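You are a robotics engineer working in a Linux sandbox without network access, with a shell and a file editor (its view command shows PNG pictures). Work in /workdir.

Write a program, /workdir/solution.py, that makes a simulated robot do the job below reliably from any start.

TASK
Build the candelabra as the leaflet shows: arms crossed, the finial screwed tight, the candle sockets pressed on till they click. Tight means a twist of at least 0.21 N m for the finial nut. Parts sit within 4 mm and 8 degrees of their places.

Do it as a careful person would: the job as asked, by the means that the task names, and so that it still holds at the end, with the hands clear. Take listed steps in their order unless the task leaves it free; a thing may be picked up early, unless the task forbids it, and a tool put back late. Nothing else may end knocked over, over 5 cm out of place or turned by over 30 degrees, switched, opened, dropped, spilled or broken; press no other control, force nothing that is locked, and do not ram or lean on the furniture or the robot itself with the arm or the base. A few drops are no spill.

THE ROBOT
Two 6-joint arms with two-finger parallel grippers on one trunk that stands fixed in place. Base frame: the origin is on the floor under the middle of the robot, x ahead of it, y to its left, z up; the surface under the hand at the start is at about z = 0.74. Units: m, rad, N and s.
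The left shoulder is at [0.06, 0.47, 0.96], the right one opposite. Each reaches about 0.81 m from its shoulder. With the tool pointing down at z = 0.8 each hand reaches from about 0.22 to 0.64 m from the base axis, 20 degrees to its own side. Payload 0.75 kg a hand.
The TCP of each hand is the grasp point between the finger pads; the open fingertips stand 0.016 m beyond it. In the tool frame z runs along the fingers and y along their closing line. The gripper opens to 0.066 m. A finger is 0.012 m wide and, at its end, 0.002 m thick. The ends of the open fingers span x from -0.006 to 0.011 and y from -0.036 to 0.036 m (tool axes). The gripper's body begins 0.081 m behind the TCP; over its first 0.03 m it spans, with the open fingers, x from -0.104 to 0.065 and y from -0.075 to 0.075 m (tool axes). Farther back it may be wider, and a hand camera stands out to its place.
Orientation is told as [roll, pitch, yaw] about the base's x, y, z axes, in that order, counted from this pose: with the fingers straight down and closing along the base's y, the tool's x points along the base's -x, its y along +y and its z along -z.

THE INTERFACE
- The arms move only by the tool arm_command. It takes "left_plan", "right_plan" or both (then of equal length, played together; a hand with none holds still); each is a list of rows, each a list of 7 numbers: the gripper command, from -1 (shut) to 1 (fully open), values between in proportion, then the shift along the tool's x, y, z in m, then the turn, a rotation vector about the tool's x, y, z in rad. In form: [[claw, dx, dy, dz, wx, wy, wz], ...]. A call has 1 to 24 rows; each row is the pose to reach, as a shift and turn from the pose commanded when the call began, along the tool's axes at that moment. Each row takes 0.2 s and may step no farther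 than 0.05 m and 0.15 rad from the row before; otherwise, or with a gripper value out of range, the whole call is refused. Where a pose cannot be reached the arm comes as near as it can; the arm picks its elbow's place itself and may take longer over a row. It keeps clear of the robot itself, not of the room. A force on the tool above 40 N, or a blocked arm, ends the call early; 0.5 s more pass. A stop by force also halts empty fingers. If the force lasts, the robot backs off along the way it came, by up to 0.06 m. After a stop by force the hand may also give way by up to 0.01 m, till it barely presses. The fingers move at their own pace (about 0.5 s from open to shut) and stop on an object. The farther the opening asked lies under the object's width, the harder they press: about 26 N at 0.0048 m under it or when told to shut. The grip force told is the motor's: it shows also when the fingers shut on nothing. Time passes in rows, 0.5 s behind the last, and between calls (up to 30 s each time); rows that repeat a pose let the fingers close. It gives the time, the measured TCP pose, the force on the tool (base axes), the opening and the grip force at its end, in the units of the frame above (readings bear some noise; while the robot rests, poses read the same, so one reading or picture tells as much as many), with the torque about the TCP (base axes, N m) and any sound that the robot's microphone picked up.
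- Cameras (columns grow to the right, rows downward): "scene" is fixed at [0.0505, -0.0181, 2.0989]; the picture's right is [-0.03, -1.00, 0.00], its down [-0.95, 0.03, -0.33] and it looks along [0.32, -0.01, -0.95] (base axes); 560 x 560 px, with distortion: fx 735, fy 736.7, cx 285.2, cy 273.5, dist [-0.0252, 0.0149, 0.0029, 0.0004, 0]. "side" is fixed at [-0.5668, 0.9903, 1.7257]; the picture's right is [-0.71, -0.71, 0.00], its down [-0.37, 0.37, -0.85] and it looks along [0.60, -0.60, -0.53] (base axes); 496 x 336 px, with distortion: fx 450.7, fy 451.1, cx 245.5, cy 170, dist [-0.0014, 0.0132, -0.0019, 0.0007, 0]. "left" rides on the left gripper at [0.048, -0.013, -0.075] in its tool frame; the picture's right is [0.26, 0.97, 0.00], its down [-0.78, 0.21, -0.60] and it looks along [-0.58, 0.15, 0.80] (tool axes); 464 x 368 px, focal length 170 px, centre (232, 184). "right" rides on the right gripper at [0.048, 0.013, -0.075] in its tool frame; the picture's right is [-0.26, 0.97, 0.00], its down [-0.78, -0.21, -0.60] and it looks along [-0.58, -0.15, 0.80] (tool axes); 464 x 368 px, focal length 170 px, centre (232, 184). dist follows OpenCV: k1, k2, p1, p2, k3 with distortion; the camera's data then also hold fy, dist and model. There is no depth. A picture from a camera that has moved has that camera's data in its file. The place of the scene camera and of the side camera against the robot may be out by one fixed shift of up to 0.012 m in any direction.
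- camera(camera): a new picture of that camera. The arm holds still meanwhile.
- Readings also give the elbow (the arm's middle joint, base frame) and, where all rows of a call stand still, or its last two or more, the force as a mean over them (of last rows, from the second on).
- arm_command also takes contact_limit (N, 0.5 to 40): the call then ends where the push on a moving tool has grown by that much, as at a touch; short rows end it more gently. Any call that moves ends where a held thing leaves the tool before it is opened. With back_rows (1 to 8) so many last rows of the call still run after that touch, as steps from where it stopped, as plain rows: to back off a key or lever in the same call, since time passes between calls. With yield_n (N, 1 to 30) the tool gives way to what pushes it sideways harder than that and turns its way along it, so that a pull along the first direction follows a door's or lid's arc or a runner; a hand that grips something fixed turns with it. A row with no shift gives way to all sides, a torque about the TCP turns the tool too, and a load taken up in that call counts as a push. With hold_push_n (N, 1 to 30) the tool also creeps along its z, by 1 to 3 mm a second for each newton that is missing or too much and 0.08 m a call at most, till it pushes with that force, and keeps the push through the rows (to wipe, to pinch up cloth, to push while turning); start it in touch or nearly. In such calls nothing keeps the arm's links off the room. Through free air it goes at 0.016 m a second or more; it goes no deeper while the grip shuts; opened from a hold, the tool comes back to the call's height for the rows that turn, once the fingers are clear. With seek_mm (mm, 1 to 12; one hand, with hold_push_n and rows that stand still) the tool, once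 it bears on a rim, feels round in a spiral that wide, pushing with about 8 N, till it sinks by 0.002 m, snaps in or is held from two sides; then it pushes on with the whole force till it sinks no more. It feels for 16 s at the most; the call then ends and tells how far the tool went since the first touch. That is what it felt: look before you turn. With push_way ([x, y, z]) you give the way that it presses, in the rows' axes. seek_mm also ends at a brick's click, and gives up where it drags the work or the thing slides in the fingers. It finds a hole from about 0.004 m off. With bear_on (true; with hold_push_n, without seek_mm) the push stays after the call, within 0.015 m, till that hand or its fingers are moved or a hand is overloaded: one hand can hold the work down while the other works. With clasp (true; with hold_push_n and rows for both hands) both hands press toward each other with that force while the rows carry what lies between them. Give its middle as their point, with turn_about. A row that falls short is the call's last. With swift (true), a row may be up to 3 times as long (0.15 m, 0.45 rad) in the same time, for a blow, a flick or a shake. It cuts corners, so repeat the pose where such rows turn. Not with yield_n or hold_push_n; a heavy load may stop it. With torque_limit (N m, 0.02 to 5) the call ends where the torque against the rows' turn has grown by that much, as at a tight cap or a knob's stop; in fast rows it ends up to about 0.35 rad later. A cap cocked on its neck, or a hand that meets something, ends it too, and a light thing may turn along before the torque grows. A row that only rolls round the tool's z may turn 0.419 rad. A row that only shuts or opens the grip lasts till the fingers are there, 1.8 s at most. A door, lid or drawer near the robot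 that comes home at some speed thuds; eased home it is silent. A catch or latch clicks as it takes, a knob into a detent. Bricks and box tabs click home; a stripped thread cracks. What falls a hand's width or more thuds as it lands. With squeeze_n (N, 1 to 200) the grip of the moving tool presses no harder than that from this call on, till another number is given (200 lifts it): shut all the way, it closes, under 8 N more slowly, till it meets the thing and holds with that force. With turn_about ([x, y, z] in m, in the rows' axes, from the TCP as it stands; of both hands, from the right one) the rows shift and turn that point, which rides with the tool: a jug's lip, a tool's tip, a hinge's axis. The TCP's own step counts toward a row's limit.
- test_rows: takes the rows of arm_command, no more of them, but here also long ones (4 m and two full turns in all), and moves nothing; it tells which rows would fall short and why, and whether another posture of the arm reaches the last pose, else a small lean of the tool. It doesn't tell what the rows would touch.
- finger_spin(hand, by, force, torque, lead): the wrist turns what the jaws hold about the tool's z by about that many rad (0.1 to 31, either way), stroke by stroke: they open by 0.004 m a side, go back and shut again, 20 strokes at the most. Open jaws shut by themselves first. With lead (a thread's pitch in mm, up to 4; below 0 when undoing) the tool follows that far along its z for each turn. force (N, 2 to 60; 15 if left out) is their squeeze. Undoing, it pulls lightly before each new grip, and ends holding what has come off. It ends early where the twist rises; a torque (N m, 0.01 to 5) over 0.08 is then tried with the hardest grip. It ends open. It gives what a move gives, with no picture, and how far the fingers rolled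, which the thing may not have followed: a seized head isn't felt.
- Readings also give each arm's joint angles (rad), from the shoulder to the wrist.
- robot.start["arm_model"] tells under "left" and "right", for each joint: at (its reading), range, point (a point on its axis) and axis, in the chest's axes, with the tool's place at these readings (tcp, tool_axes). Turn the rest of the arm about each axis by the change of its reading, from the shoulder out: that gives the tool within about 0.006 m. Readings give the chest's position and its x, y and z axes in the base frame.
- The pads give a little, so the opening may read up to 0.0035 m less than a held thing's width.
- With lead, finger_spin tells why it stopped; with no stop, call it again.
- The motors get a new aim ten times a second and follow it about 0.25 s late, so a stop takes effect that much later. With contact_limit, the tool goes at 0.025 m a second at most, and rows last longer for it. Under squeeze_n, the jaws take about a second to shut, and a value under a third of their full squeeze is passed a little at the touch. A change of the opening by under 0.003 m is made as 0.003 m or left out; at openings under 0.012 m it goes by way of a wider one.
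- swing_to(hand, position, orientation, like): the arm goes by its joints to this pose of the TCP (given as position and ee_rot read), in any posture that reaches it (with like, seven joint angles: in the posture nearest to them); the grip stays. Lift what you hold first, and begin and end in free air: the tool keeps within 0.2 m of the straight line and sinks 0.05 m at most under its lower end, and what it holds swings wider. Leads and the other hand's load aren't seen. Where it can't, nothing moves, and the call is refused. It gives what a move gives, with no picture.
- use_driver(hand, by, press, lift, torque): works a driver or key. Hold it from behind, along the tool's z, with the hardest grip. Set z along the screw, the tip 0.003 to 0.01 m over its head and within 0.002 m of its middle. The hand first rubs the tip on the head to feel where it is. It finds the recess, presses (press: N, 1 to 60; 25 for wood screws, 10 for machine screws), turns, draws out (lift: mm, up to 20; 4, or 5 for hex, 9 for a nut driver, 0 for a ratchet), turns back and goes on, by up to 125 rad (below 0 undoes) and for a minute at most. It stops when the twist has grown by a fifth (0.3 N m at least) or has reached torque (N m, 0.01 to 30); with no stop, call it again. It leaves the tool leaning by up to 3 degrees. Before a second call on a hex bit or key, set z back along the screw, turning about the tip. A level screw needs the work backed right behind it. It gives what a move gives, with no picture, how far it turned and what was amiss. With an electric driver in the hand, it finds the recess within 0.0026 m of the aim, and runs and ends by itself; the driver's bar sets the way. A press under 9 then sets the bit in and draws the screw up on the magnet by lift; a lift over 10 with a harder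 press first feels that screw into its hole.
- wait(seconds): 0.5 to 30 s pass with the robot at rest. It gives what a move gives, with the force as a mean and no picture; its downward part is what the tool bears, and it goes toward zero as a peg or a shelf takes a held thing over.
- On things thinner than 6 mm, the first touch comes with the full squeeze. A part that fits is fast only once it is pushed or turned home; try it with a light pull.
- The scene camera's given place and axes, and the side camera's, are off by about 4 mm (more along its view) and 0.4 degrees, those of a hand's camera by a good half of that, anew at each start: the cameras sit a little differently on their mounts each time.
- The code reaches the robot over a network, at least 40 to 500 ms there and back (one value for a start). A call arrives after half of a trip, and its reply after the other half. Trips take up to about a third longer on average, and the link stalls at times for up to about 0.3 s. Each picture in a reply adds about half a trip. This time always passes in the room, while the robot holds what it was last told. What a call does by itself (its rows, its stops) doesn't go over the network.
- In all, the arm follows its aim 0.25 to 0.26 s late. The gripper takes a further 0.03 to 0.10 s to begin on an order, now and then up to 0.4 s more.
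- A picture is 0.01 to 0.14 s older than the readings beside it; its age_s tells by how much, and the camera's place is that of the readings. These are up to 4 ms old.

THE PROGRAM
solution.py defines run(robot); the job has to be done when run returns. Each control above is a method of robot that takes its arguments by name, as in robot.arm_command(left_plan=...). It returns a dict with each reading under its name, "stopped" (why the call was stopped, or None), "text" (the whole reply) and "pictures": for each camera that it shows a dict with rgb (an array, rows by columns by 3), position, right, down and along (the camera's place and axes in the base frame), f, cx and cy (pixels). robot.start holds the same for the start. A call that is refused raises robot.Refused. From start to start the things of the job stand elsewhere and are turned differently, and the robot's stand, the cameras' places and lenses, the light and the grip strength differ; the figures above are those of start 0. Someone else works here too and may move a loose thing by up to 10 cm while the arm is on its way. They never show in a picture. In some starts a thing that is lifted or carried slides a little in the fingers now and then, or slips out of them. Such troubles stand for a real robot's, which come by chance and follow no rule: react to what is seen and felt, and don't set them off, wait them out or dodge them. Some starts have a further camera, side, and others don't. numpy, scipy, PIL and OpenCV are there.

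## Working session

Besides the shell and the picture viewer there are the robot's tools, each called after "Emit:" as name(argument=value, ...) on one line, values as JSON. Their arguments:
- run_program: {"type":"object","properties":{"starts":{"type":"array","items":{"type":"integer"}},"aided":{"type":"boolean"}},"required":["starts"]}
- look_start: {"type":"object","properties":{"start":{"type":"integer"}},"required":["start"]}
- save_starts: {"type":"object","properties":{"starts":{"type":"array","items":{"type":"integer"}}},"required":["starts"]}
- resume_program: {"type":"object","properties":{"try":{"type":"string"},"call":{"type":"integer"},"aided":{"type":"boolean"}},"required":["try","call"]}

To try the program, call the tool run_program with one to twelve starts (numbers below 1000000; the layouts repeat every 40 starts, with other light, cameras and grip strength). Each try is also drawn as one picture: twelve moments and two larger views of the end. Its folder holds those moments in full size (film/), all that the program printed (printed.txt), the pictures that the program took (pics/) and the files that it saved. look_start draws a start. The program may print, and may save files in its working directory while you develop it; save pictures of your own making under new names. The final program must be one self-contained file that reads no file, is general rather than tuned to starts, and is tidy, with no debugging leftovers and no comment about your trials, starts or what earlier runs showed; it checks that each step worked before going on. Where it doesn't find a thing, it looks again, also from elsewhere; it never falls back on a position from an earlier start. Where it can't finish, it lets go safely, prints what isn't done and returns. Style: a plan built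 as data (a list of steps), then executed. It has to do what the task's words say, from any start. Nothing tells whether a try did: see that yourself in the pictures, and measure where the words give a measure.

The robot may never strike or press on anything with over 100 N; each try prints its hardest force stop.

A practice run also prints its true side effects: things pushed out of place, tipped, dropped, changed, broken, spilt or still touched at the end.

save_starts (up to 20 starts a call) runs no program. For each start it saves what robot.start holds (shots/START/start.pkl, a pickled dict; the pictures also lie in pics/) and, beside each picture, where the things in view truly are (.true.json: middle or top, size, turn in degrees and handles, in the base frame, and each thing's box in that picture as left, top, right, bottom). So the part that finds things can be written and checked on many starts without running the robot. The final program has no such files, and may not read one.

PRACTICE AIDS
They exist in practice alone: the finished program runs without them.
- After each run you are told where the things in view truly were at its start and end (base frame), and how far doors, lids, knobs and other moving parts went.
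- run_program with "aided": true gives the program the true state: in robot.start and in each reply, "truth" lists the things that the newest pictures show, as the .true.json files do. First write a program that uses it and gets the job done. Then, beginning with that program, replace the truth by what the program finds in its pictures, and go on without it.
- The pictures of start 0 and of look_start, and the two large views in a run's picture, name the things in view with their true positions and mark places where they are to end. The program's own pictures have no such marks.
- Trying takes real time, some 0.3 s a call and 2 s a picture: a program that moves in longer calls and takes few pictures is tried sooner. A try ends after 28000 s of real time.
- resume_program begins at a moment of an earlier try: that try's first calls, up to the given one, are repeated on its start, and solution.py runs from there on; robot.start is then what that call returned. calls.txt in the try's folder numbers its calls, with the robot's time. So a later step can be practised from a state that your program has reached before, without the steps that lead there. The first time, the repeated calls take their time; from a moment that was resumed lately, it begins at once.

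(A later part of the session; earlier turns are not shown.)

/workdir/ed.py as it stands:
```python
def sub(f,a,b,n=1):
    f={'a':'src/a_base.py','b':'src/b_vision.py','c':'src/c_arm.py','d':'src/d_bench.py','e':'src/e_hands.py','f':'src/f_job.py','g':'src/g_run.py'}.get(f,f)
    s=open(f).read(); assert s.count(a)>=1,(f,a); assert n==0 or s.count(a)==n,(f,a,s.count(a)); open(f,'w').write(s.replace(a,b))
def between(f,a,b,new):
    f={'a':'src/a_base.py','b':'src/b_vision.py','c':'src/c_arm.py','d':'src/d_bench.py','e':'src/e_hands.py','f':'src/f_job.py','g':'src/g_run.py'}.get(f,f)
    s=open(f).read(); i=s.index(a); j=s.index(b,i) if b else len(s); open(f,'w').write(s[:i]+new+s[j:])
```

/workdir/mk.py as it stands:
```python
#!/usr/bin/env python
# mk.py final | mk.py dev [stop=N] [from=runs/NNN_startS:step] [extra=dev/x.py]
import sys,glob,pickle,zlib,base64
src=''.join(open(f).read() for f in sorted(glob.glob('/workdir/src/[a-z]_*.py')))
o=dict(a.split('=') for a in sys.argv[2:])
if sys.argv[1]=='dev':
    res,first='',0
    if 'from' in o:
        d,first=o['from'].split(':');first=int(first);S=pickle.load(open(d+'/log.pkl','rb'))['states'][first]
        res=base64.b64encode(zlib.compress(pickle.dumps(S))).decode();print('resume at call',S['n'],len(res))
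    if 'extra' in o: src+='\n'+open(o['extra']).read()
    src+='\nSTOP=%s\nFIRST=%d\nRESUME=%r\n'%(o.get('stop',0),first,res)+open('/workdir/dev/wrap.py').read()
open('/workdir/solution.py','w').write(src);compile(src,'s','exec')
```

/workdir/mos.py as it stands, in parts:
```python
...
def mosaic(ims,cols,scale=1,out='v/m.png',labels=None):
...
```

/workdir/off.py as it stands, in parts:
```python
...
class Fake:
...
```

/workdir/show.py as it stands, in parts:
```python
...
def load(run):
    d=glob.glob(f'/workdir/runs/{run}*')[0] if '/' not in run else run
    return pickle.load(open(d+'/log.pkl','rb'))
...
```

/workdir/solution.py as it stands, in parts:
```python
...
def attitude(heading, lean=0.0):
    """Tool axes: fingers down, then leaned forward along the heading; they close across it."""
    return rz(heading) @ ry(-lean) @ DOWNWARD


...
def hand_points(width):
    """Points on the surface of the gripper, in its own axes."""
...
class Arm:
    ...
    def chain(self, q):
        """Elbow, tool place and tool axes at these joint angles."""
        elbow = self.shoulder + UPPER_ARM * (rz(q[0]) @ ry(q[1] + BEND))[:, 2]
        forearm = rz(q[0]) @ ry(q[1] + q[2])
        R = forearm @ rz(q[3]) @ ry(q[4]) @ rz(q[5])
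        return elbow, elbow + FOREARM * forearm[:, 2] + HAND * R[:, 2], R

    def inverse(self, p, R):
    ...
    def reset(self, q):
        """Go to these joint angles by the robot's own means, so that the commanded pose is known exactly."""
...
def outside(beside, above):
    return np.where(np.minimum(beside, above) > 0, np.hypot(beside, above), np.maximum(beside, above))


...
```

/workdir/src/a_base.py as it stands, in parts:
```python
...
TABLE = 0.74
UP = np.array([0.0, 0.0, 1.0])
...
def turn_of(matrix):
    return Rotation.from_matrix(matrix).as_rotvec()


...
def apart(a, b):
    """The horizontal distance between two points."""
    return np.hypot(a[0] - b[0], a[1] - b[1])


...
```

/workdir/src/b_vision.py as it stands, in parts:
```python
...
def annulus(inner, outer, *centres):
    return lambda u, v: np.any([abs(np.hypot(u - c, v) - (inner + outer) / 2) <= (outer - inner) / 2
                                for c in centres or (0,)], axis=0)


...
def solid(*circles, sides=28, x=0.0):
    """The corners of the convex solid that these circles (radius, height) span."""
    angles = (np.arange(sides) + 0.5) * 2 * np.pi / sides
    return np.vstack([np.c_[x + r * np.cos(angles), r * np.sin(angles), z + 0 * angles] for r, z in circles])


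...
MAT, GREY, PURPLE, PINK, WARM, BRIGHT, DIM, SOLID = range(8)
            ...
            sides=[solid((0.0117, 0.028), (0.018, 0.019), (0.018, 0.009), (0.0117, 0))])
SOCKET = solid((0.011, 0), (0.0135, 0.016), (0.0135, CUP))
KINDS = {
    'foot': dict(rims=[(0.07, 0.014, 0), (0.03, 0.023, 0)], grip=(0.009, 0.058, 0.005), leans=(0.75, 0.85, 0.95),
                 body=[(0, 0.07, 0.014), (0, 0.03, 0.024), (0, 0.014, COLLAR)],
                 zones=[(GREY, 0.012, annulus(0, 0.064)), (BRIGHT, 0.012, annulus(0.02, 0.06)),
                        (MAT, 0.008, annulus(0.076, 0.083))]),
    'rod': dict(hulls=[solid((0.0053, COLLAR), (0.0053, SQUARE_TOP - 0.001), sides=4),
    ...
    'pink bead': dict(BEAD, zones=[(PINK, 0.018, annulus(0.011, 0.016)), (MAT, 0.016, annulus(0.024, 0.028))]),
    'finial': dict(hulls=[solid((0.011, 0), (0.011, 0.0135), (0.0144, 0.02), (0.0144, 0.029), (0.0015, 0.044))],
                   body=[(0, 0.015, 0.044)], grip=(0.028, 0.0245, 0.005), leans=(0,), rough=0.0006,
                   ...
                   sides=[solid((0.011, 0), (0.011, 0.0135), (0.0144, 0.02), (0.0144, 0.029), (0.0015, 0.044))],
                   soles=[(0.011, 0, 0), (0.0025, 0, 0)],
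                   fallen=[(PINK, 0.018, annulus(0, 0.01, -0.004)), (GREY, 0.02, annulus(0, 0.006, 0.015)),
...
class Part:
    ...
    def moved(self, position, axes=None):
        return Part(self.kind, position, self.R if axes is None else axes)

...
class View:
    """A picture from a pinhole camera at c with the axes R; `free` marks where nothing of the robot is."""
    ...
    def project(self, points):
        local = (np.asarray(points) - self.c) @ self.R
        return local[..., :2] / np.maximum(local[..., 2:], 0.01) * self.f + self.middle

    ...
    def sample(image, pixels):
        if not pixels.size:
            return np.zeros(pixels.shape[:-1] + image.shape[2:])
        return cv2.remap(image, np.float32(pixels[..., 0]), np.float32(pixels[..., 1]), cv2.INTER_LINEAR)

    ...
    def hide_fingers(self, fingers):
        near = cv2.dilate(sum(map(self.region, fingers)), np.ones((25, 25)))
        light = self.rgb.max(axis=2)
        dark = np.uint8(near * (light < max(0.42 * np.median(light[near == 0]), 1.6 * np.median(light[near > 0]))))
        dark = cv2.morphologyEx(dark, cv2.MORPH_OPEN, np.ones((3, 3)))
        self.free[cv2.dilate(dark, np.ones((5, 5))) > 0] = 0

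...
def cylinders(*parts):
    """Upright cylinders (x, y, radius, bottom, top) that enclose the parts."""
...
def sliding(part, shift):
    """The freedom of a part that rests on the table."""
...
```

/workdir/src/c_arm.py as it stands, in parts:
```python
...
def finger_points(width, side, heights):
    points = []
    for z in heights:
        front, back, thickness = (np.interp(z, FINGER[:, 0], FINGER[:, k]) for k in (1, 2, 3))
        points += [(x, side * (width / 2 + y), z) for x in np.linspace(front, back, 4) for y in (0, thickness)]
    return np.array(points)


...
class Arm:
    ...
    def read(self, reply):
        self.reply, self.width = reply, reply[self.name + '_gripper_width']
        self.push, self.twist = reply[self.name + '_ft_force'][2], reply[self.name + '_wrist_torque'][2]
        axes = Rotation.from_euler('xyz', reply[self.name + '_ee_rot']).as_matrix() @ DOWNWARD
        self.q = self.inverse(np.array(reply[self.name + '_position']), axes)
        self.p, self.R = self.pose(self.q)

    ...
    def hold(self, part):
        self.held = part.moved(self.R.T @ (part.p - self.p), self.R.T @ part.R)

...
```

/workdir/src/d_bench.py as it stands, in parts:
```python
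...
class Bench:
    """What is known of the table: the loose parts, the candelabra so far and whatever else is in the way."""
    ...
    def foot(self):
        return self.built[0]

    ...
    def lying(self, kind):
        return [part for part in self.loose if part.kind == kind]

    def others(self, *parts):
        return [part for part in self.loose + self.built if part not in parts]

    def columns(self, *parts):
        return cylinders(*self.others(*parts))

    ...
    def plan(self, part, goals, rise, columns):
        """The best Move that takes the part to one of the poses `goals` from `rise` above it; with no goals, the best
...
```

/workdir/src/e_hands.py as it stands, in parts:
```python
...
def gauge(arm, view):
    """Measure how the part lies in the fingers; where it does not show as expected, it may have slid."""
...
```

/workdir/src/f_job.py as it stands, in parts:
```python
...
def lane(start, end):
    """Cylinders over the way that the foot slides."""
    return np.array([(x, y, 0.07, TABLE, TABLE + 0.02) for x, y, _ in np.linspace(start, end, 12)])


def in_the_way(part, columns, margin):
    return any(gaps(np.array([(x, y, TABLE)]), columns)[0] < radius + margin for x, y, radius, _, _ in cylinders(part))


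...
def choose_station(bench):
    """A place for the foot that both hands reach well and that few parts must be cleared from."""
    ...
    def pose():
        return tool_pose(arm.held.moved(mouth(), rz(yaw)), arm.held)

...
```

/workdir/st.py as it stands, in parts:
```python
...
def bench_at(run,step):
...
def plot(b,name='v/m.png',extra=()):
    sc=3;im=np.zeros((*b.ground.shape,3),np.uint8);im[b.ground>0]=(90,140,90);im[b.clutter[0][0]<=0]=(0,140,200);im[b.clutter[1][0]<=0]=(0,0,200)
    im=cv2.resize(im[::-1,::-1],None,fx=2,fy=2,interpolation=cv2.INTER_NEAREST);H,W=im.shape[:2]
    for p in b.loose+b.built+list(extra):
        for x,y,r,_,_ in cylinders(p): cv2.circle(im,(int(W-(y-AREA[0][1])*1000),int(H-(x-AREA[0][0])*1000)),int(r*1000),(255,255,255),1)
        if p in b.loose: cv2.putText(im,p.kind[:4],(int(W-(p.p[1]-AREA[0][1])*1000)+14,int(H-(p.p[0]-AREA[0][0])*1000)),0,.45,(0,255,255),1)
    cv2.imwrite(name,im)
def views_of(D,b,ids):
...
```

View /workdir/v/m.png

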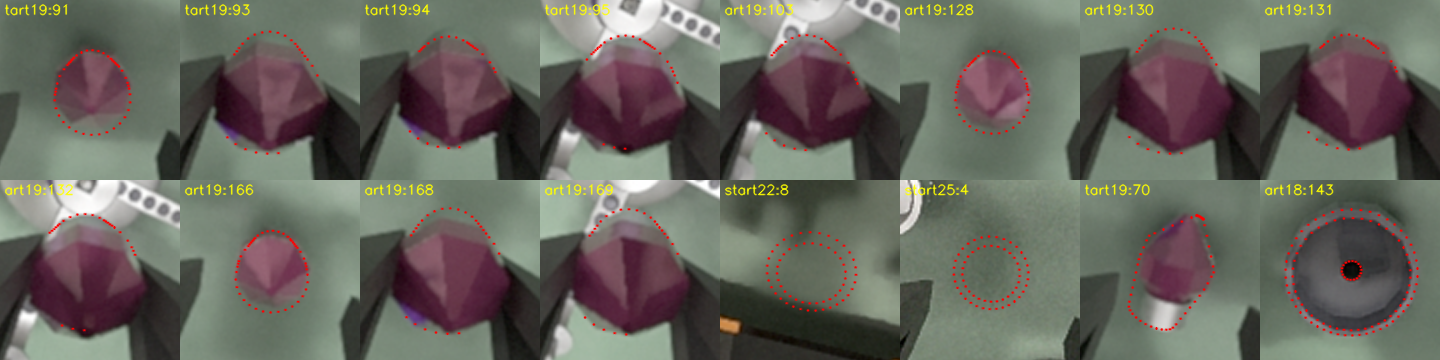

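```bash
cd /workdir && ./mk.py final && cat > t3.py <<'E'
exec(open('/workdir/st.py').read())
import glob,os,re,pickle
cases=[]
for d in sorted(glob.glob('runs/05[34]_start*')+glob.glob('runs/046_start*')):
    D=load(os.path.basename(d));b=Bench(Fake(0));F=D['fits']
    def mk(i):
        f=F[i];v=D['views'][f['view']];a=b.arms[v['h']=='right'];a.error=v['error'];p,R=a.pose(v['q'])
        w=View(dict(v['pic'],rgb=v['rgb']));w.c,w.R=v['c'],v['R'];w.hide_fingers([p+finger_points(v['width'],s,(0.016,-0.06))@R.T for s in(-1,1)])
        t=[x for x in v['truth'] or [] if 'finial' in x['name']] if isinstance(v['truth'],list) else []
        return dict(w=w.__dict__,p=p,R=R,before=f['before'][0],others=f['others'],by=f['by']+'/'+v['by'],n=d[5:]+':%d'%i,truth=t and t[0]['middle'])
    seen=set()
    for i,f in enumerate(F):
        if f['before'][0][0]=='finial' and f['by'] in('gauge','confirm') and f['view'] not in seen and f['before'][0][2][2,2]>.9:
            seen.add(f['view']);cases.append(mk(i))
pickle.dump(cases,open('v/fin.pkl','wb'));print(len(cases),cases[0]['truth'],collections.Counter(c['by'] for c in cases))
E
python t3.py; cat > t4.py <<'E'
exec(open('/workdir/st.py').read())
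import pickle
cases=pickle.load(open('v/fin.pkl','rb'))
for c in cases:
    w=View.__new__(View);w.__dict__.update(c['w']);c['w']=w
class A(Arm):
    def __init__(s):pass
    def holding(s): return s.held.moved(s.p+s.R@s.held.p,s.R@s.held.R)
sup=[];_f=fit
def fit(*a):
    s=_f(*a);sup.append(s);return s
def trial(name,**shape):
    old=dict(KINDS['finial']);KINDS['finial'].update(shape);G=[];C=[];last={}
    for c in cases:
        part=Part(*c['before']);F=np.array([np.cross(c['R'][:,1],UP),c['R'][:,1],UP]);sup.clear()
        if c['by']=='gauge/pick_up':
            a=A();a.p,a.R=c['p'],c['R'];a.hold(part)
            try:gauge(a,c['w'])
            except Failed: pass
            q=a.holding();G.append(np.r_[1e3*F@(q.p-part.p),np.degrees(F[1]@turn_of(q.R@part.R.T)),sup[0],len(sup)-1])
        elif c['by'].startswith('confirm'):
            s=fit([part],[c['w']],sliding(part,.005),[Part(*o) for o in c['others']]);k=c['n'].split(':')[0]
            if c['by']=='confirm/put_down': last[k]=part.p
            elif k in last: C.append(np.r_[1e3*(F@(part.p-last.pop(k)))[:2],s])
    G,C=np.array(G),np.array(C);print(name,'\n  gauge',G.mean(0).round(2),G.std(0).round(2),'confirm',C.mean(0).round(2),C.std(0).round(2))
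    KINDS['finial'].clear();KINDS['finial'].update(old)
trial('old')
def gem(*lo,top=((0.0144, 0.02), (0.0144, 0.029), (0.0015, 0.044))): return solid(*lo,*top)
full=gem((0.011, 0), (0.011, 0.0135))
for r,z in((.011,.0135),(.009,.0135),(.011,.015),(.007,.0135),(.012,.0135)):
    trial(('both',r,z),hulls=[full,gem((r,z))]);trial(('gem',r,z),hulls=[gem((r,z))])
E
python t4.py
```

```text
Traceback (most recent call last):
  File "/workdir/t3.py", line 14, in <module>
    seen.add(f['view']);cases.append(mk(i))
                                     ~~^^^
  File "/workdir/t3.py", line 10, in mk
    return dict(w=w.__dict__,p=p,R=R,before=f['before'][0],others=f['others'],by=f['by']+'/'+v['by'],n=d[5:]+':%d'%i,truth=t and t[0]['middle'])
                                                                                                                                 ~~~~^^^^^^^^^^
KeyError: 'middle'
Traceback (most recent call last):
  File "/workdir/t4.py", line 3, in <module>
    cases=pickle.load(open('v/fin.pkl','rb'))
                      ~~~~^^^^^^^^^^^^^^^^^^
FileNotFoundError: [Errno 2] No such file or directory: 'v/fin.pkl'
```

```bash
cd /workdir && sed -i "s/truth=t and t\[0\]\['middle'\]/truth=t and t[0]/" t3.py && python t3.py && python t4.py
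```

```text
151 {'name': 'finial nut', 'centre': [0.557, 0.466, 0.813], 'size': [0.03, 0.03, 0.044], 'yaw': 100.0, 'tilt': 5, 'foot_top_z': [0.79, 0.837]} Counter({'gauge/offer': 38, 'confirm/pick_up': 29, 'gauge/put_down': 28, 'confirm/put_down': 28, 'gauge/pick_up': 28})
old 
  gauge [ 0.51  0.25 -0.92 -1.14  0.85  0.14] [1.66 0.34 1.05 2.46 0.12 0.35] confirm [2.12 0.19 0.78] [3.09 3.46 0.09]
('both', 0.011, 0.0135) 
  gauge [-0.39  0.22 -0.6  -0.16  0.88  0.07] [1.14 0.33 0.72 1.44 0.09 0.26] confirm [1.97 0.14 0.78] [2.47 2.6  0.12]
('gem', 0.011, 0.0135) 
  gauge [-1.15  0.07 -0.13  0.57  0.96  0.  ] [0.91 0.23 0.52 0.6  0.06 0.  ] confirm [1.03 0.06 0.85] [1.74 2.64 0.07]
('both', 0.009, 0.0135) 
  gauge [-0.39  0.22 -0.6  -0.16  0.88  0.07] [1.14 0.33 0.72 1.44 0.09 0.26] confirm [ 1.56 -0.06  0.78] [2.86 3.38 0.12]
('gem', 0.009, 0.0135) 
  gauge [-1.15  0.07 -0.13  0.57  0.96  0.  ] [0.91 0.23 0.52 0.6  0.06 0.  ] confirm [1.27 0.14 0.85] [1.99 2.42 0.07]
('both', 0.011, 0.015) 
  gauge [-0.39  0.22 -0.6  -0.16  0.88  0.07] [1.14 0.33 0.72 1.44 0.09 0.26] confirm [1.92 0.1  0.78] [2.35 2.72 0.12]
('gem', 0.011, 0.015) 
  gauge [-1.15  0.07 -0.13  0.57  0.96  0.  ] [0.91 0.23 0.52 0.6  0.06 0.  ] confirm [1.46 0.13 0.85] [2.04 2.68 0.07]
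('both', 0.007, 0.0135) 
  gauge [-0.39  0.22 -0.6  -0.16  0.88  0.07] [1.14 0.33 0.72 1.44 0.09 0.26] confirm [ 1.56 -0.07  0.78] [3.02 3.37 0.12]
('gem', 0.007, 0.0135) 
  gauge [-1.15  0.07 -0.13  0.57  0.96  0.  ] [0.91 0.23 0.52 0.6  0.06 0.  ] confirm [ 0.73 -0.2   0.85] [3.03 3.84 0.07]
('both', 0.012, 0.0135) 
  gauge [-0.28  0.27 -0.64 -0.36  0.89  0.04] [0.98 0.35 0.64 0.91 0.07 0.19] confirm [2.08 0.44 0.78] [2.36 1.57 0.12]
('gem', 0.012, 0.0135) 
  gauge [-0.96  0.14 -0.23  0.48  0.96  0.  ] [0.91 0.25 0.44 0.56 0.05 0.  ] confirm [1.59 0.44 0.85] [2.02 1.65 0.07]
```

```bash
cd /workdir && python - <<'E'
s=open('t4.py').read()
s=s.replace("a=A();a.p,a.R=c['p'],c['R'];a.hold(part)","a=A();a.p,a.R=c['p'],c['R'];part.p=part.p+F[0]*(F[0]@last.pop('d',0*UP));a.hold(part)")
s=s.replace("            if c['by']=='confirm/put_down'","            last['d']=part.p-c['after']\n            if c['by']=='confirm/put_down'")
s=s[:s.index("for r,z in")]+'''
for r in (.011,.012):
  for R_,z1,z2,z3 in ((.0144,.02,.029,.044),(.014,.02,.029,.044),(.0144,.019,.028,.044),(.0144,.021,.029,.044),(.0144,.02,.027,.044),(.0144,.02,.031,.044),(.0144,.02,.029,.046),(.0144,.018,.029,.044)):
    trial((r,R_,z1,z2,z3),hulls=[solid((r,.0135),(R_,z1),(R_,z2),(.0015,z3))])
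'''
s=s.replace("print(name,'\\n  gauge'","print(name,'gauge'")
open('t4.py','w').write(s)
s=open('t3.py').read().replace("before=f['before'][0],","before=f['before'][0],after=f['after'][0][1],");open('t3.py','w').write(s)
E
python t3.py >/dev/null && python t4.py
```

```text
old gauge [ 0.51  0.25 -0.92 -1.14  0.85  0.14] [1.66 0.34 1.05 2.46 0.12 0.35] confirm [2.12 0.19 0.78] [3.09 3.46 0.09]
(0.011, 0.0144, 0.02, 0.029, 0.044) gauge [-0.69  0.07 -0.09  0.6   0.96  0.  ] [0.74 0.24 0.51 0.6  0.06 0.  ] confirm [1.03 0.06 0.85] [1.74 2.64 0.07]
(0.011, 0.014, 0.02, 0.029, 0.044) gauge [-1.62 -0.02  0.61  0.83  0.96  0.  ] [0.78 0.23 0.52 0.71 0.05 0.  ] confirm [1.72 0.3  0.9 ] [2.23 2.14 0.06]
(0.011, 0.0144, 0.019, 0.028, 0.044) gauge [-0.81  0.12 -0.    0.68  0.96  0.  ] [0.59 0.25 0.55 0.53 0.05 0.  ] confirm [2.02 0.46 0.88] [2.17 1.47 0.05]
(0.011, 0.0144, 0.021, 0.029, 0.044) gauge [-1.07 -0.01  0.25  0.56  0.96  0.  ] [0.79 0.22 0.52 0.75 0.06 0.  ] confirm [1.1  0.18 0.87] [1.99 2.2  0.06]
(0.011, 0.0144, 0.02, 0.027, 0.044) gauge [-1.73  0.01  0.65  0.51  0.96  0.  ] [0.78 0.33 0.58 0.66 0.05 0.  ] confirm [2.42 0.47 0.92] [2.13 1.9  0.07]
(0.011, 0.0144, 0.02, 0.031, 0.044) gauge [ 0.36  0.14 -1.15  0.72  0.82  0.14] [0.87 0.25 0.89 1.45 0.13 0.35] confirm [-0.13 -0.1   0.79] [2.05 2.21 0.07]
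(0.011, 0.0144, 0.02, 0.029, 0.046) gauge [-0.18  0.02 -1.13 -0.34  0.97  0.  ] [0.95 0.29 0.64 0.69 0.05 0.  ] confirm [1.16 0.46 0.85] [3.18 1.82 0.07]
(0.011, 0.0144, 0.018, 0.029, 0.044) gauge [ 0.11  0.22 -0.57  0.46  0.93  0.  ] [0.72 0.24 0.49 0.43 0.07 0.  ] confirm [1.91 0.25 0.83] [2.5  2.66 0.07]
(0.012, 0.0144, 0.02, 0.029, 0.044) gauge [-0.44  0.14 -0.18  0.35  0.96  0.  ] [0.69 0.25 0.46 0.47 0.06 0.  ] confirm [1.59 0.44 0.85] [2.02 1.65 0.07]
(0.012, 0.014, 0.02, 0.029, 0.044) gauge [-1.02  0.09  0.26  0.42  0.95  0.  ] [0.73 0.23 0.47 0.55 0.05 0.  ] confirm [2.13 0.57 0.9 ] [2.13 1.63 0.06]
(0.012, 0.0144, 0.019, 0.028, 0.044) gauge [-0.75  0.12 -0.02  0.63  0.96  0.  ] [0.56 0.26 0.55 0.54 0.06 0.  ] confirm [2.33 0.53 0.88] [2.35 1.59 0.05]
(0.012, 0.0144, 0.021, 0.029, 0.044) gauge [-0.53  0.1  -0.12  0.27  0.96  0.  ] [0.63 0.22 0.47 0.52 0.06 0.  ] confirm [1.72 0.47 0.87] [2.19 1.68 0.06]
(0.012, 0.0144, 0.02, 0.027, 0.044) gauge [-1.62  0.05  0.58  0.45  0.96  0.  ] [0.67 0.3  0.64 0.56 0.04 0.  ] confirm [2.91 0.56 0.92] [2.47 1.65 0.07]
(0.012, 0.0144, 0.02, 0.031, 0.044) gauge [ 0.44  0.14 -1.15  0.14  0.83  0.11] [1.64 0.33 1.16 1.51 0.1  0.31] confirm [0.47 0.07 0.79] [2.13 1.68 0.07]
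(0.012, 0.0144, 0.02, 0.029, 0.046) gauge [-0.18  0.05 -1.06 -0.42  0.96  0.04] [1.63 0.29 0.7  1.37 0.07 0.19] confirm [1.36 0.38 0.85] [2.05 1.63 0.07]
(0.012, 0.0144, 0.018, 0.029, 0.044) gauge [ 0.11  0.22 -0.57  0.46  0.93  0.  ] [0.72 0.24 0.49 0.43 0.07 0.  ] confirm [1.9  0.56 0.83] [2.36 1.5  0.07]
```

```bash
cd /workdir && python - <<'E'
from ed import *
between('b',"    'finial': dict(","                   soles=[(0.011, 0, 0), (0.0025","""    'finial': dict(hulls=[GEM], sides=[np.vstack([GEM, solid((0.011, 0))])], tilts=(np.pi / 2,),
                   body=[(0, 0.015, 0.044)], grip=(0.028, 0.0245, 0.005), leans=(0,), rough=0.0006,
                   zones=[(PINK, 0.026, annulus(0, 0.011)), (MAT, 0.024, annulus(0.02, 0.024))],
""")
sub('b',"SOCKET = solid(","GEM = solid((0.012, 0.0135), (0.0144, 0.02), (0.0144, 0.029), (0.0015, 0.044))\nSOCKET = solid(")
E
./mk.py final; cat > t.py <<'E'
exec(open('/workdir/st.py').read())
ims=[]
for r in ('054_start22','054_start23'):
    b=bench_at(r,1);s=choose_station(b);print(s,b.foot.p)
    plot(b,extra=[b.foot.moved(s)]);ims.append(cv2.imread('v/m.png')[250:,200:1100])
    crown = np.array([(*s[:2], 0.115, TABLE, TABLE + 0.2)]);b.reserved = np.vstack([crown, lane(b.foot.p, s)])
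    late = np.vstack([crown, cylinders(*b.lying('rack'), *b.lying('candle'))])
    for part in b.loose:
        if part.kind not in('rack','candle') and apart(part.p,s)<.25:
            m=b.plan(part,[],0,b.columns(part));print(part.kind,part.p[:2],'now %.2f'%m.cost,'late %.2f'%b.plan(part,[],0,late).cost,'way',in_the_way(part,b.reserved[1:],.01),'nofoot %.2f'%b.plan(part,[],0,b.columns(part,*b.built)).cost,'free %.2f'%b.plan(part,[],0,b.columns(*b.others())).cost)
cv2.imwrite('v/m.png',np.vstack(ims))
E
python t.py
```

```text
[0.31 0.03 0.74] [0.3389 0.063  0.74  ]
arm [0.3127 0.2063] now 0.00 late 0.85 way False nofoot 0.00 free 0.00
pink bead [0.5058 0.1634] now 0.02 late 0.02 way False nofoot 0.02 free 0.02
finial [0.2219 0.1481] now inf late inf way False nofoot inf free inf
ring [ 0.2264 -0.1116] now 0.58 late 1.46 way False nofoot 0.58 free 0.02
socket [ 0.3153 -0.0719] now 0.00 late inf way False nofoot 0.00 free 0.00
ring [ 0.3001 -0.1928] now 0.00 late 0.00 way False nofoot 0.00 free 0.00
socket [ 0.2318 -0.1749] now 0.28 late 0.01 way False nofoot 0.28 free 0.01
ring [0.4709 0.0021] now 0.21 late 2.27 way False nofoot 0.20 free 0.20
socket [0.2053 0.0485] now 0.62 late inf way False nofoot 0.62 free 0.62
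[0.34 0.02 0.74] [0.3942 0.0887 0.74  ]
arm [0.3476 0.2134] now 0.00 late 0.09 way False nofoot 0.00 free 0.00
purple bead [0.5345 0.1418] now 0.76 late 0.76 way False nofoot 0.53 free 0.35
ring [ 0.2841 -0.2162] now 0.01 late 0.01 way False nofoot 0.01 free 0.01
ring [0.5371 0.0657] now 0.98 late 1.92 way False nofoot 0.73 free 0.42
socket [0.1936 0.0682] now inf late inf way False nofoot inf free inf
ring [ 0.2252 -0.0281] now 0.02 late inf way False nofoot 0.02 free 0.02
```

View /workdir/v/m.png

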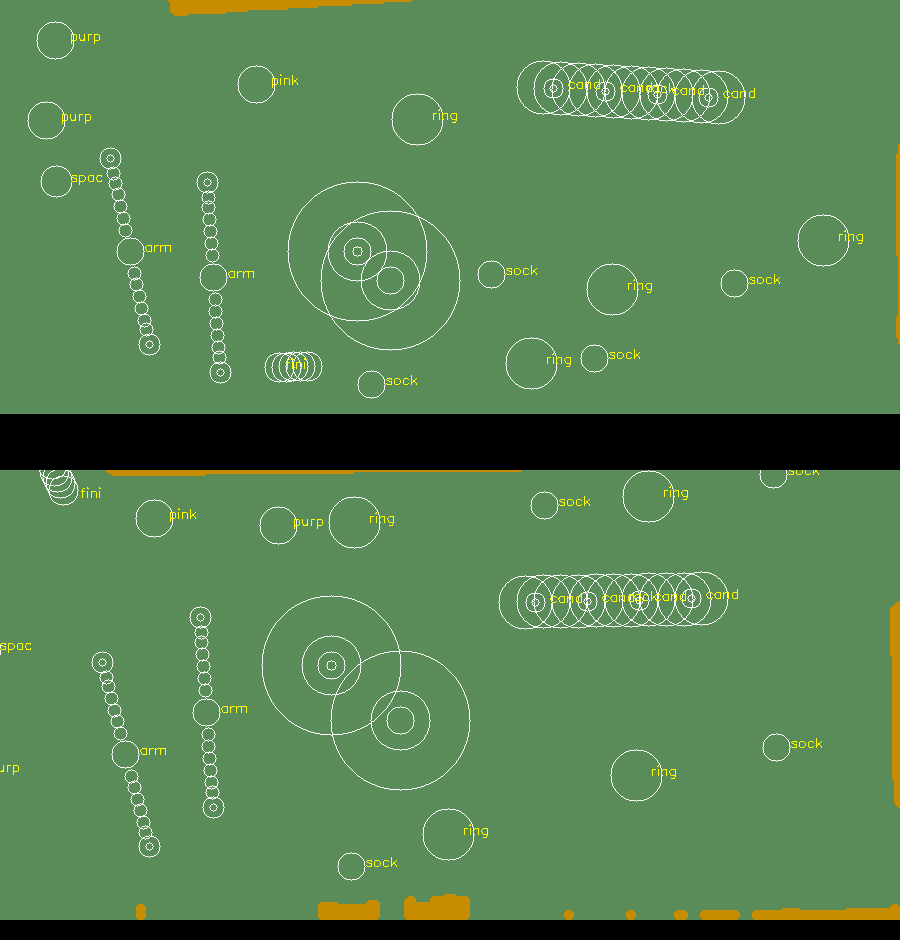

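```bash
cd /workdir && ls shots/22/pics shots/23/pics; python - <<'E'
exec(open('/workdir/st.py').read())
D=load('054_start23');ims=[]
for i,v in enumerate(D['views'][:22]):
    if v['h']!='scene':
        w=View(dict(v['pic'],rgb=v['rgb']));w.c,w.R=v['c'],v['R']
        px=w.project(np.array([.19,.068,.76]))
        if 40<px[0]<420 and 40<px[1]<330: print(i,v['h'],w.c,px);ims.append(np.uint8(np.clip(v['rgb'][...,::-1]*1.5,0,255)))
mosaic(ims[:6],3)
E
```

```text
shots/22/pics:
000_left.json
000_left.png
000_left.true.json
000_right.json
000_right.png
000_right.true.json
000_scene.json
000_scene.png
000_scene.true.json
000_side.json
000_side.png
000_side.true.json

shots/23/pics:
000_left.json
000_left.png
000_left.true.json
000_right.json
000_right.png
000_right.true.json
000_scene.json
000_scene.png
000_scene.true.json
000_side.json
000_side.png
000_side.true.json
2 left [0.4228 0.3854 1.0459] [208.3899 235.0653]
3 left [0.4385 0.2599 1.039 ] [104.9676 216.0488]
4 left [0.3161 0.3167 1.0587] [103.6831 256.3683]
6 left [0.2442 0.197  1.0586] [126.769  106.2932]
12 right [ 0.4226 -0.3853  1.0447] [231.8735 259.9719]
13 right [ 0.4372 -0.2602  1.0389] [312.2262 242.4148]
14 right [ 0.3169 -0.3181  1.0575] [361.6844 313.0856]
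15 right [ 0.3265 -0.0565  1.0448] [366.7949  59.8152]
```

View /workdir/v/m.png

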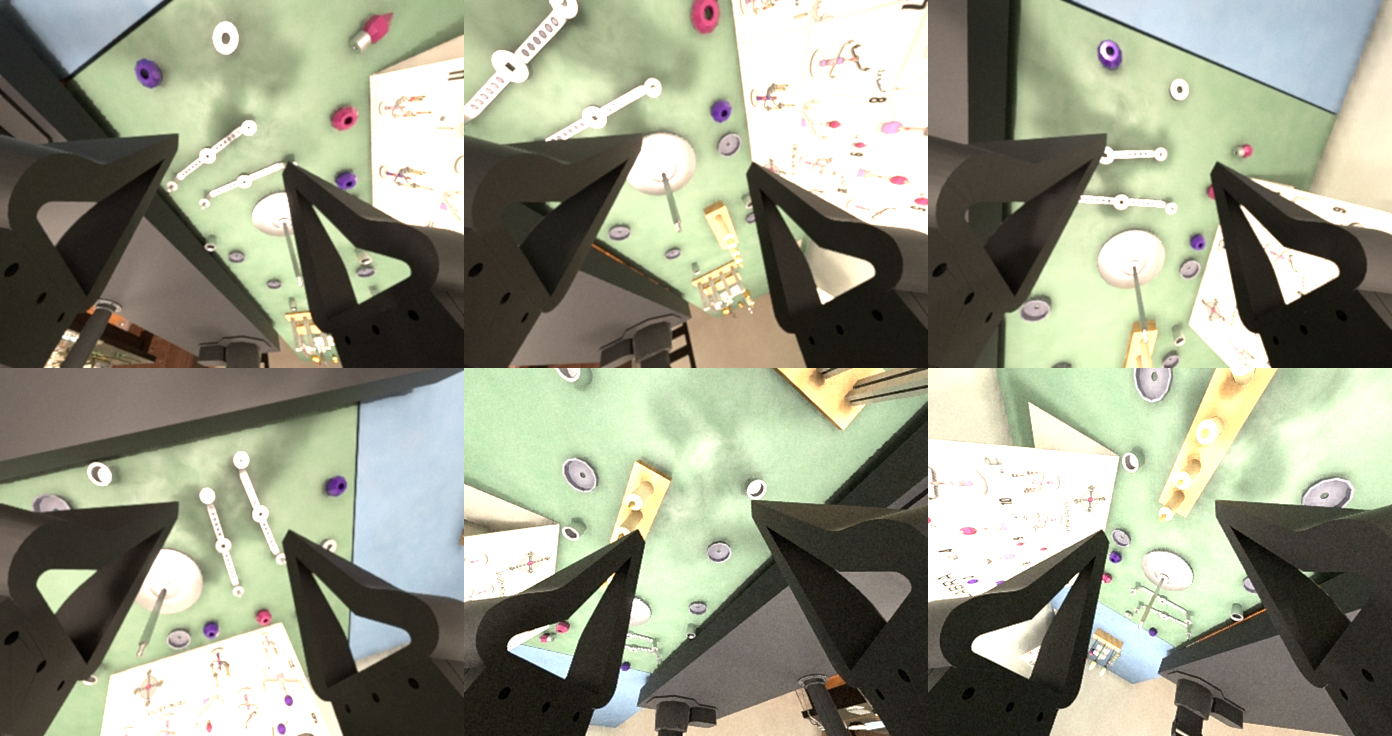

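```bash
cd /workdir && python - <<'E'
exec(open('/workdir/st.py').read())
D=load('054_start23');b=bench_at('054_start23',1);ims=[]
for i in (2,4,6,12,13,14):
    v=D['views'][i];w=views_of(D,b,[i])[0]
    im=cv2.resize(np.uint8(255*(v['rgb'][...,::-1]/255.)**.5),None,fx=1.15,fy=1.15,interpolation=cv2.INTER_CUBIC)
    for x,z,col in ((.18,.833,(0,0,255)),(.18,.80,(0,255,255)),(.18,.77,(255,0,0)),(.15,.74,(255,0,255))):
        for y in np.arange(-.5,.5,.02): cv2.circle(im,tuple(np.int32((w.project(np.array([x,y,z]))+.5)*1.15)),1,col,-1)
    ims.append(im)
mosaic(ims,3)
E
```

```text
(no output)
```

View /workdir/v/m.png

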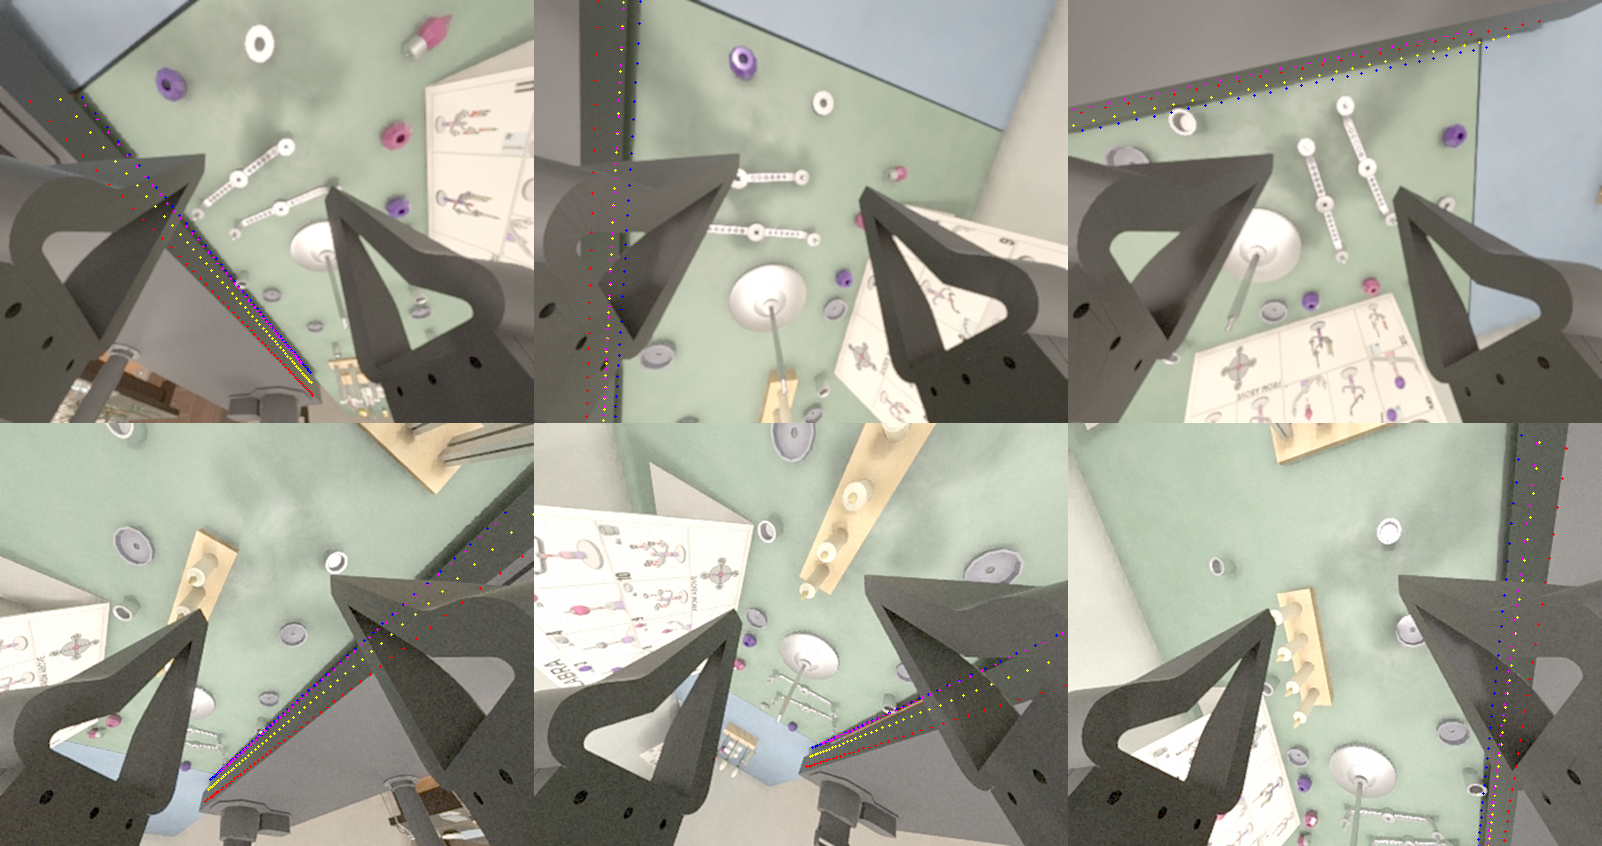

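```bash
cd /workdir && python - <<'E'
exec(open('/workdir/st.py').read())
ims=[]
for r in ('054_start23','054_start22','054_start24'):
  D=load(r);b=bench_at(r,1)
  xs,zs,ys=np.arange(.13,.21,.001),np.arange(.73,.86,.001),np.arange(-.4,.4,.01);tot=0
  for w in views_of(D,b,range(1,21)):
    g=np.log(w.rgb.mean(axis=2)+10);gx,gy=cv2.Sobel(g,cv2.CV_32F,1,0),cv2.Sobel(g,cv2.CV_32F,0,1)
    P=np.stack(np.broadcast_arrays(xs[None,:,None],ys[None,None,:],zs[:,None,None]),-1).reshape(-1,len(ys),3);px=w.project(P)
    t=w.project(P+[0,.001,0])-px;t/=np.linalg.norm(t,axis=2,keepdims=True)+1e-9
    free=cv2.erode(w.free,np.ones((5,5)))
    s=(w.sample(gx,px)*t[...,1]-w.sample(gy,px)*t[...,0])*w.sample(free,px)*((P-w.c)@w.R[:,2]>.05)
    tot=tot+np.minimum(abs(np.clip(s,-.6,.6).mean(axis=1)),.15).reshape(len(zs),-1)
  ims.append(cv2.resize(np.uint8(255*tot/tot.max())[::-1],None,fx=4,fy=4))
  m=tot.copy()
  for k in range(4):
    i,j=np.unravel_index(m.argmax(),m.shape);print(r,'x %.3f z %.3f %.2f'%(xs[j],zs[i],m[i,j]));m[max(i-12,0):i+12,max(j-8,0):j+8]=0
cv2.imwrite('v/m.png',np.hstack(ims))
E
```

```text
054_start23 x 0.174 z 0.747 2.33
054_start23 x 0.168 z 0.734 2.24
054_start23 x 0.180 z 0.759 2.22
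054_start23 x 0.186 z 0.773 2.05
054_start22 x 0.170 z 0.738 2.39
054_start22 x 0.177 z 0.751 2.39
054_start22 x 0.180 z 0.763 2.36
054_start22 x 0.177 z 0.775 2.29
054_start24 x 0.178 z 0.836 2.17
054_start24 x 0.177 z 0.774 2.15
054_start24 x 0.171 z 0.761 1.96
054_start24 x 0.184 z 0.786 1.73
```

View /workdir/v/m.png

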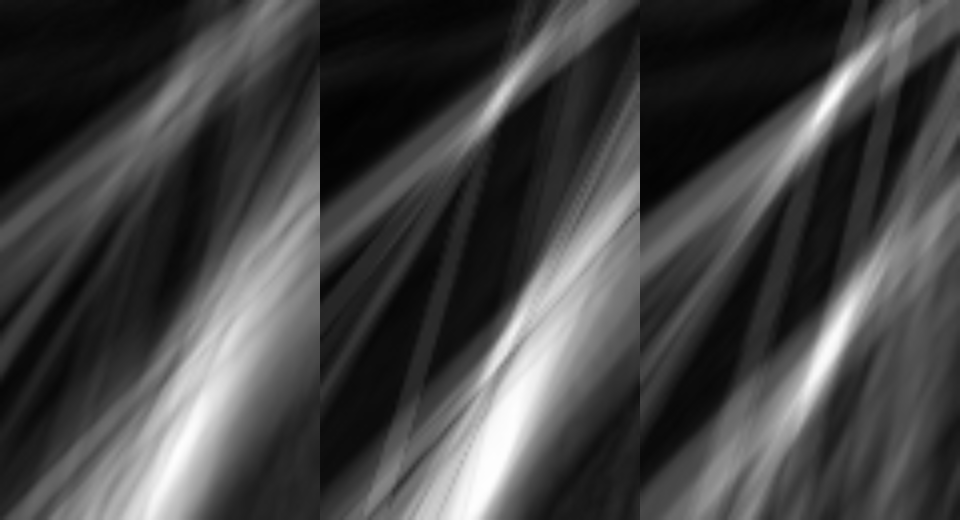

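```bash
cd /workdir && ./mk.py final && cat >> solution.py <<'E'

def run(robot):
    b=Bench(robot);arm=b.arms[0]
    for heading,lean,z in ((180,0,.766),(180,.15,.766),(180,.3,.766),(180,.45,.766),(180,.6,.766),(-160,.45,.766),(-140,.45,.766),(-120,.45,.766),(-90,0,.757),(-90,.6,.757),(0,0,.766),(0,-.45,.766),(180,.45,.80),(180,.45,.83)):
        R=attitude(np.radians(heading),lean);q=arm.inverse(np.array([.27,.09,.93]),R)
        try: arm.reset(q)
        except Exception as e: print(heading,lean,'refused',e);continue
        _,p0,R0=arm.chain(q);lo,hi=.15,.27;why=''
        for _ in range(7):
            x=(lo+hi)/2;rows=[[.3,*(R0.T@(np.array(p)-p0)).tolist(),0,0,0] for p in ((.27,.09,z),(x,.09,z))]
            t=robot.test_rows(left_plan=rows)['text']
            if 'short' in t or 'meet' in t: lo=x;why=t
            else: hi=x;ok=t
        pts=np.array([hi,.09,z])+hand_points(.043)@R.T
        g=outside(pts[:,0]-.178,abs(pts[:,2]-.805)-.03);k=g.argmin()
        print(heading,lean,z,'x %.4f'%hi,'gap %.4f'%g[k],hand_points(.043)[k].round(3),'body' in why,np.round(q[3:],2))
    print(why[:300])
E
```

```text
(no output)
```

Emit:
run_program(starts=[23], aided=true)

```text
start 23: the program ran to its end; ended at 35 s after 112 calls; force stops 0; side effects: none; picture: runs/055_start23/film.png
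truly, at the start (base frame, m): candelabra foot middle [0.397, 0.083, 0.824], turned -166.0 degrees; faceted bead middle [0.539, 0.134, 0.754], turned 51.0 degrees; gem spacer middle [0.419, 0.429, 0.746], turned 9.0 degrees; faceted bead middle [0.548, 0.258, 0.754], turned 148.0 degrees; candelabra arm middle [0.353, 0.209, 0.763], turned 3.0 degrees; faceted bead middle [0.297, 0.443, 0.754], turned -60.0 degrees; candelabra arm middle [0.312, 0.291, 0.763], turned 13.0 degrees; drip ring middle [0.282, -0.22, 0.747], turned 179.0 degrees; taper candle middle [0.458, -0.122, 0.8], turned -90.0 degrees; drip ring middle [0.226, -0.031, 0.747], turned -159.0 degrees; taper candle middle [0.458, -0.174, 0.8], turned -90.0 degrees; drip ring middle [0.54, 0.059, 0.747], turned 111.0 degrees; taper candle middle [0.458, -0.226, 0.8], turned -90.0 degrees; drip ring middle [0.561, -0.237, 0.747], turned 79.0 degrees; taper candle middle [0.458, -0.278, 0.8], turned -90.0 degrees; finial nut middle [0.59, 0.355, 0.755], turned -159.0 degrees
truly, at the end (base frame, m): candelabra foot middle [0.397, 0.083, 0.824], turned -166.0 degrees; faceted bead middle [0.539, 0.134, 0.754], turned 51.0 degrees; gem spacer middle [0.419, 0.429, 0.746], turned 9.0 degrees; faceted bead middle [0.548, 0.258, 0.754], turned 148.0 degrees; candelabra arm middle [0.353, 0.209, 0.763], turned 3.0 degrees; faceted bead middle [0.297, 0.443, 0.754], turned -60.0 degrees; candelabra arm middle [0.312, 0.291, 0.763], turned 13.0 degrees; drip ring middle [0.282, -0.22, 0.747], turned 179.0 degrees; taper candle middle [0.458, -0.122, 0.8], turned -90.0 degrees; drip ring middle [0.226, -0.031, 0.747], turned -159.0 degrees; taper candle middle [0.458, -0.174, 0.8], turned -90.0 degrees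; drip ring middle [0.54, 0.059, 0.747], turned 111.0 degrees; taper candle middle [0.458, -0.226, 0.8], turned -90.0 degrees; drip ring middle [0.561, -0.237, 0.747], turned 79.0 degrees; taper candle middle [0.458, -0.278, 0.8], turned -90.0 degrees; finial nut middle [0.59, 0.355, 0.755], turned -159.0 degrees
180 0 0.766 x 0.2025 gap -0.0035 [-0.028 -0.022 -0.05 ] True [0.   1.24 2.08]
180 0.15 0.766 x 0.1959 gap -0.0023 [-0.028 -0.022 -0.05 ] True [-0.13  1.35  2.17]
180 0.3 0.766 x 0.1866 gap -0.0034 [-0.028  0.022 -0.05 ] True [-0.25  1.46  2.24]
180 0.45 0.766 x 0.1828 gap -0.0030 [-0.014 -0.022 -0.01 ] True [-0.35  1.57  2.29]
180 0.6 0.766 x 0.1819 gap -0.0016 [-0.014 -0.022 -0.01 ] True [-0.45  1.68  2.32]
-160 0.45 0.766 x 0.1997 gap 0.0018 [-0.028 -0.048 -0.05 ] True [-0.43  1.4   2.03]
-140 0.45 0.766 x 0.2156 gap 0.0038 [-0.028 -0.048 -0.05 ] True [-0.48  1.22  1.76]
-120 0.45 0.766 x 0.2288 gap 0.0048 [ 0.008 -0.077 -0.078] True [-0.5   1.02  1.46]
-90 0 0.757 x 0.2512 gap -0.0000 [-0.025 -0.077 -0.078] True [0.   1.24 0.5 ]
-90 0.6 0.757 x 0.2512 gap -0.0038 [-0.008 -0.077 -0.078] True [-0.64  0.62  1.12]
0 0 0.766 x 0.2316 gap 0.0120 [ 0.065 -0.028 -0.081] True [ 0.    1.24 -1.07]
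0 -0.45 0.766 x 0.1866 gap -0.0015 [ 0.016 -0.022 -0.01 ] True [-0.35  1.57 -0.86]
180 0.45 0.8 x 0.1856 gap -0.0029 [-0.004 -0.022  0.016] True [-0.35  1.57  2.29]
180 0.45 0.83 x 0.1856 gap -0.0029 [-0.004 -0.022  0.016] True [-0.35  1.57  2.29]
left hand would fall short: row 2 (row 2: the arm would meet the robot's body; short by 0.004 m and 0.0 rad; no clear posture reaches the last pose from here)
```

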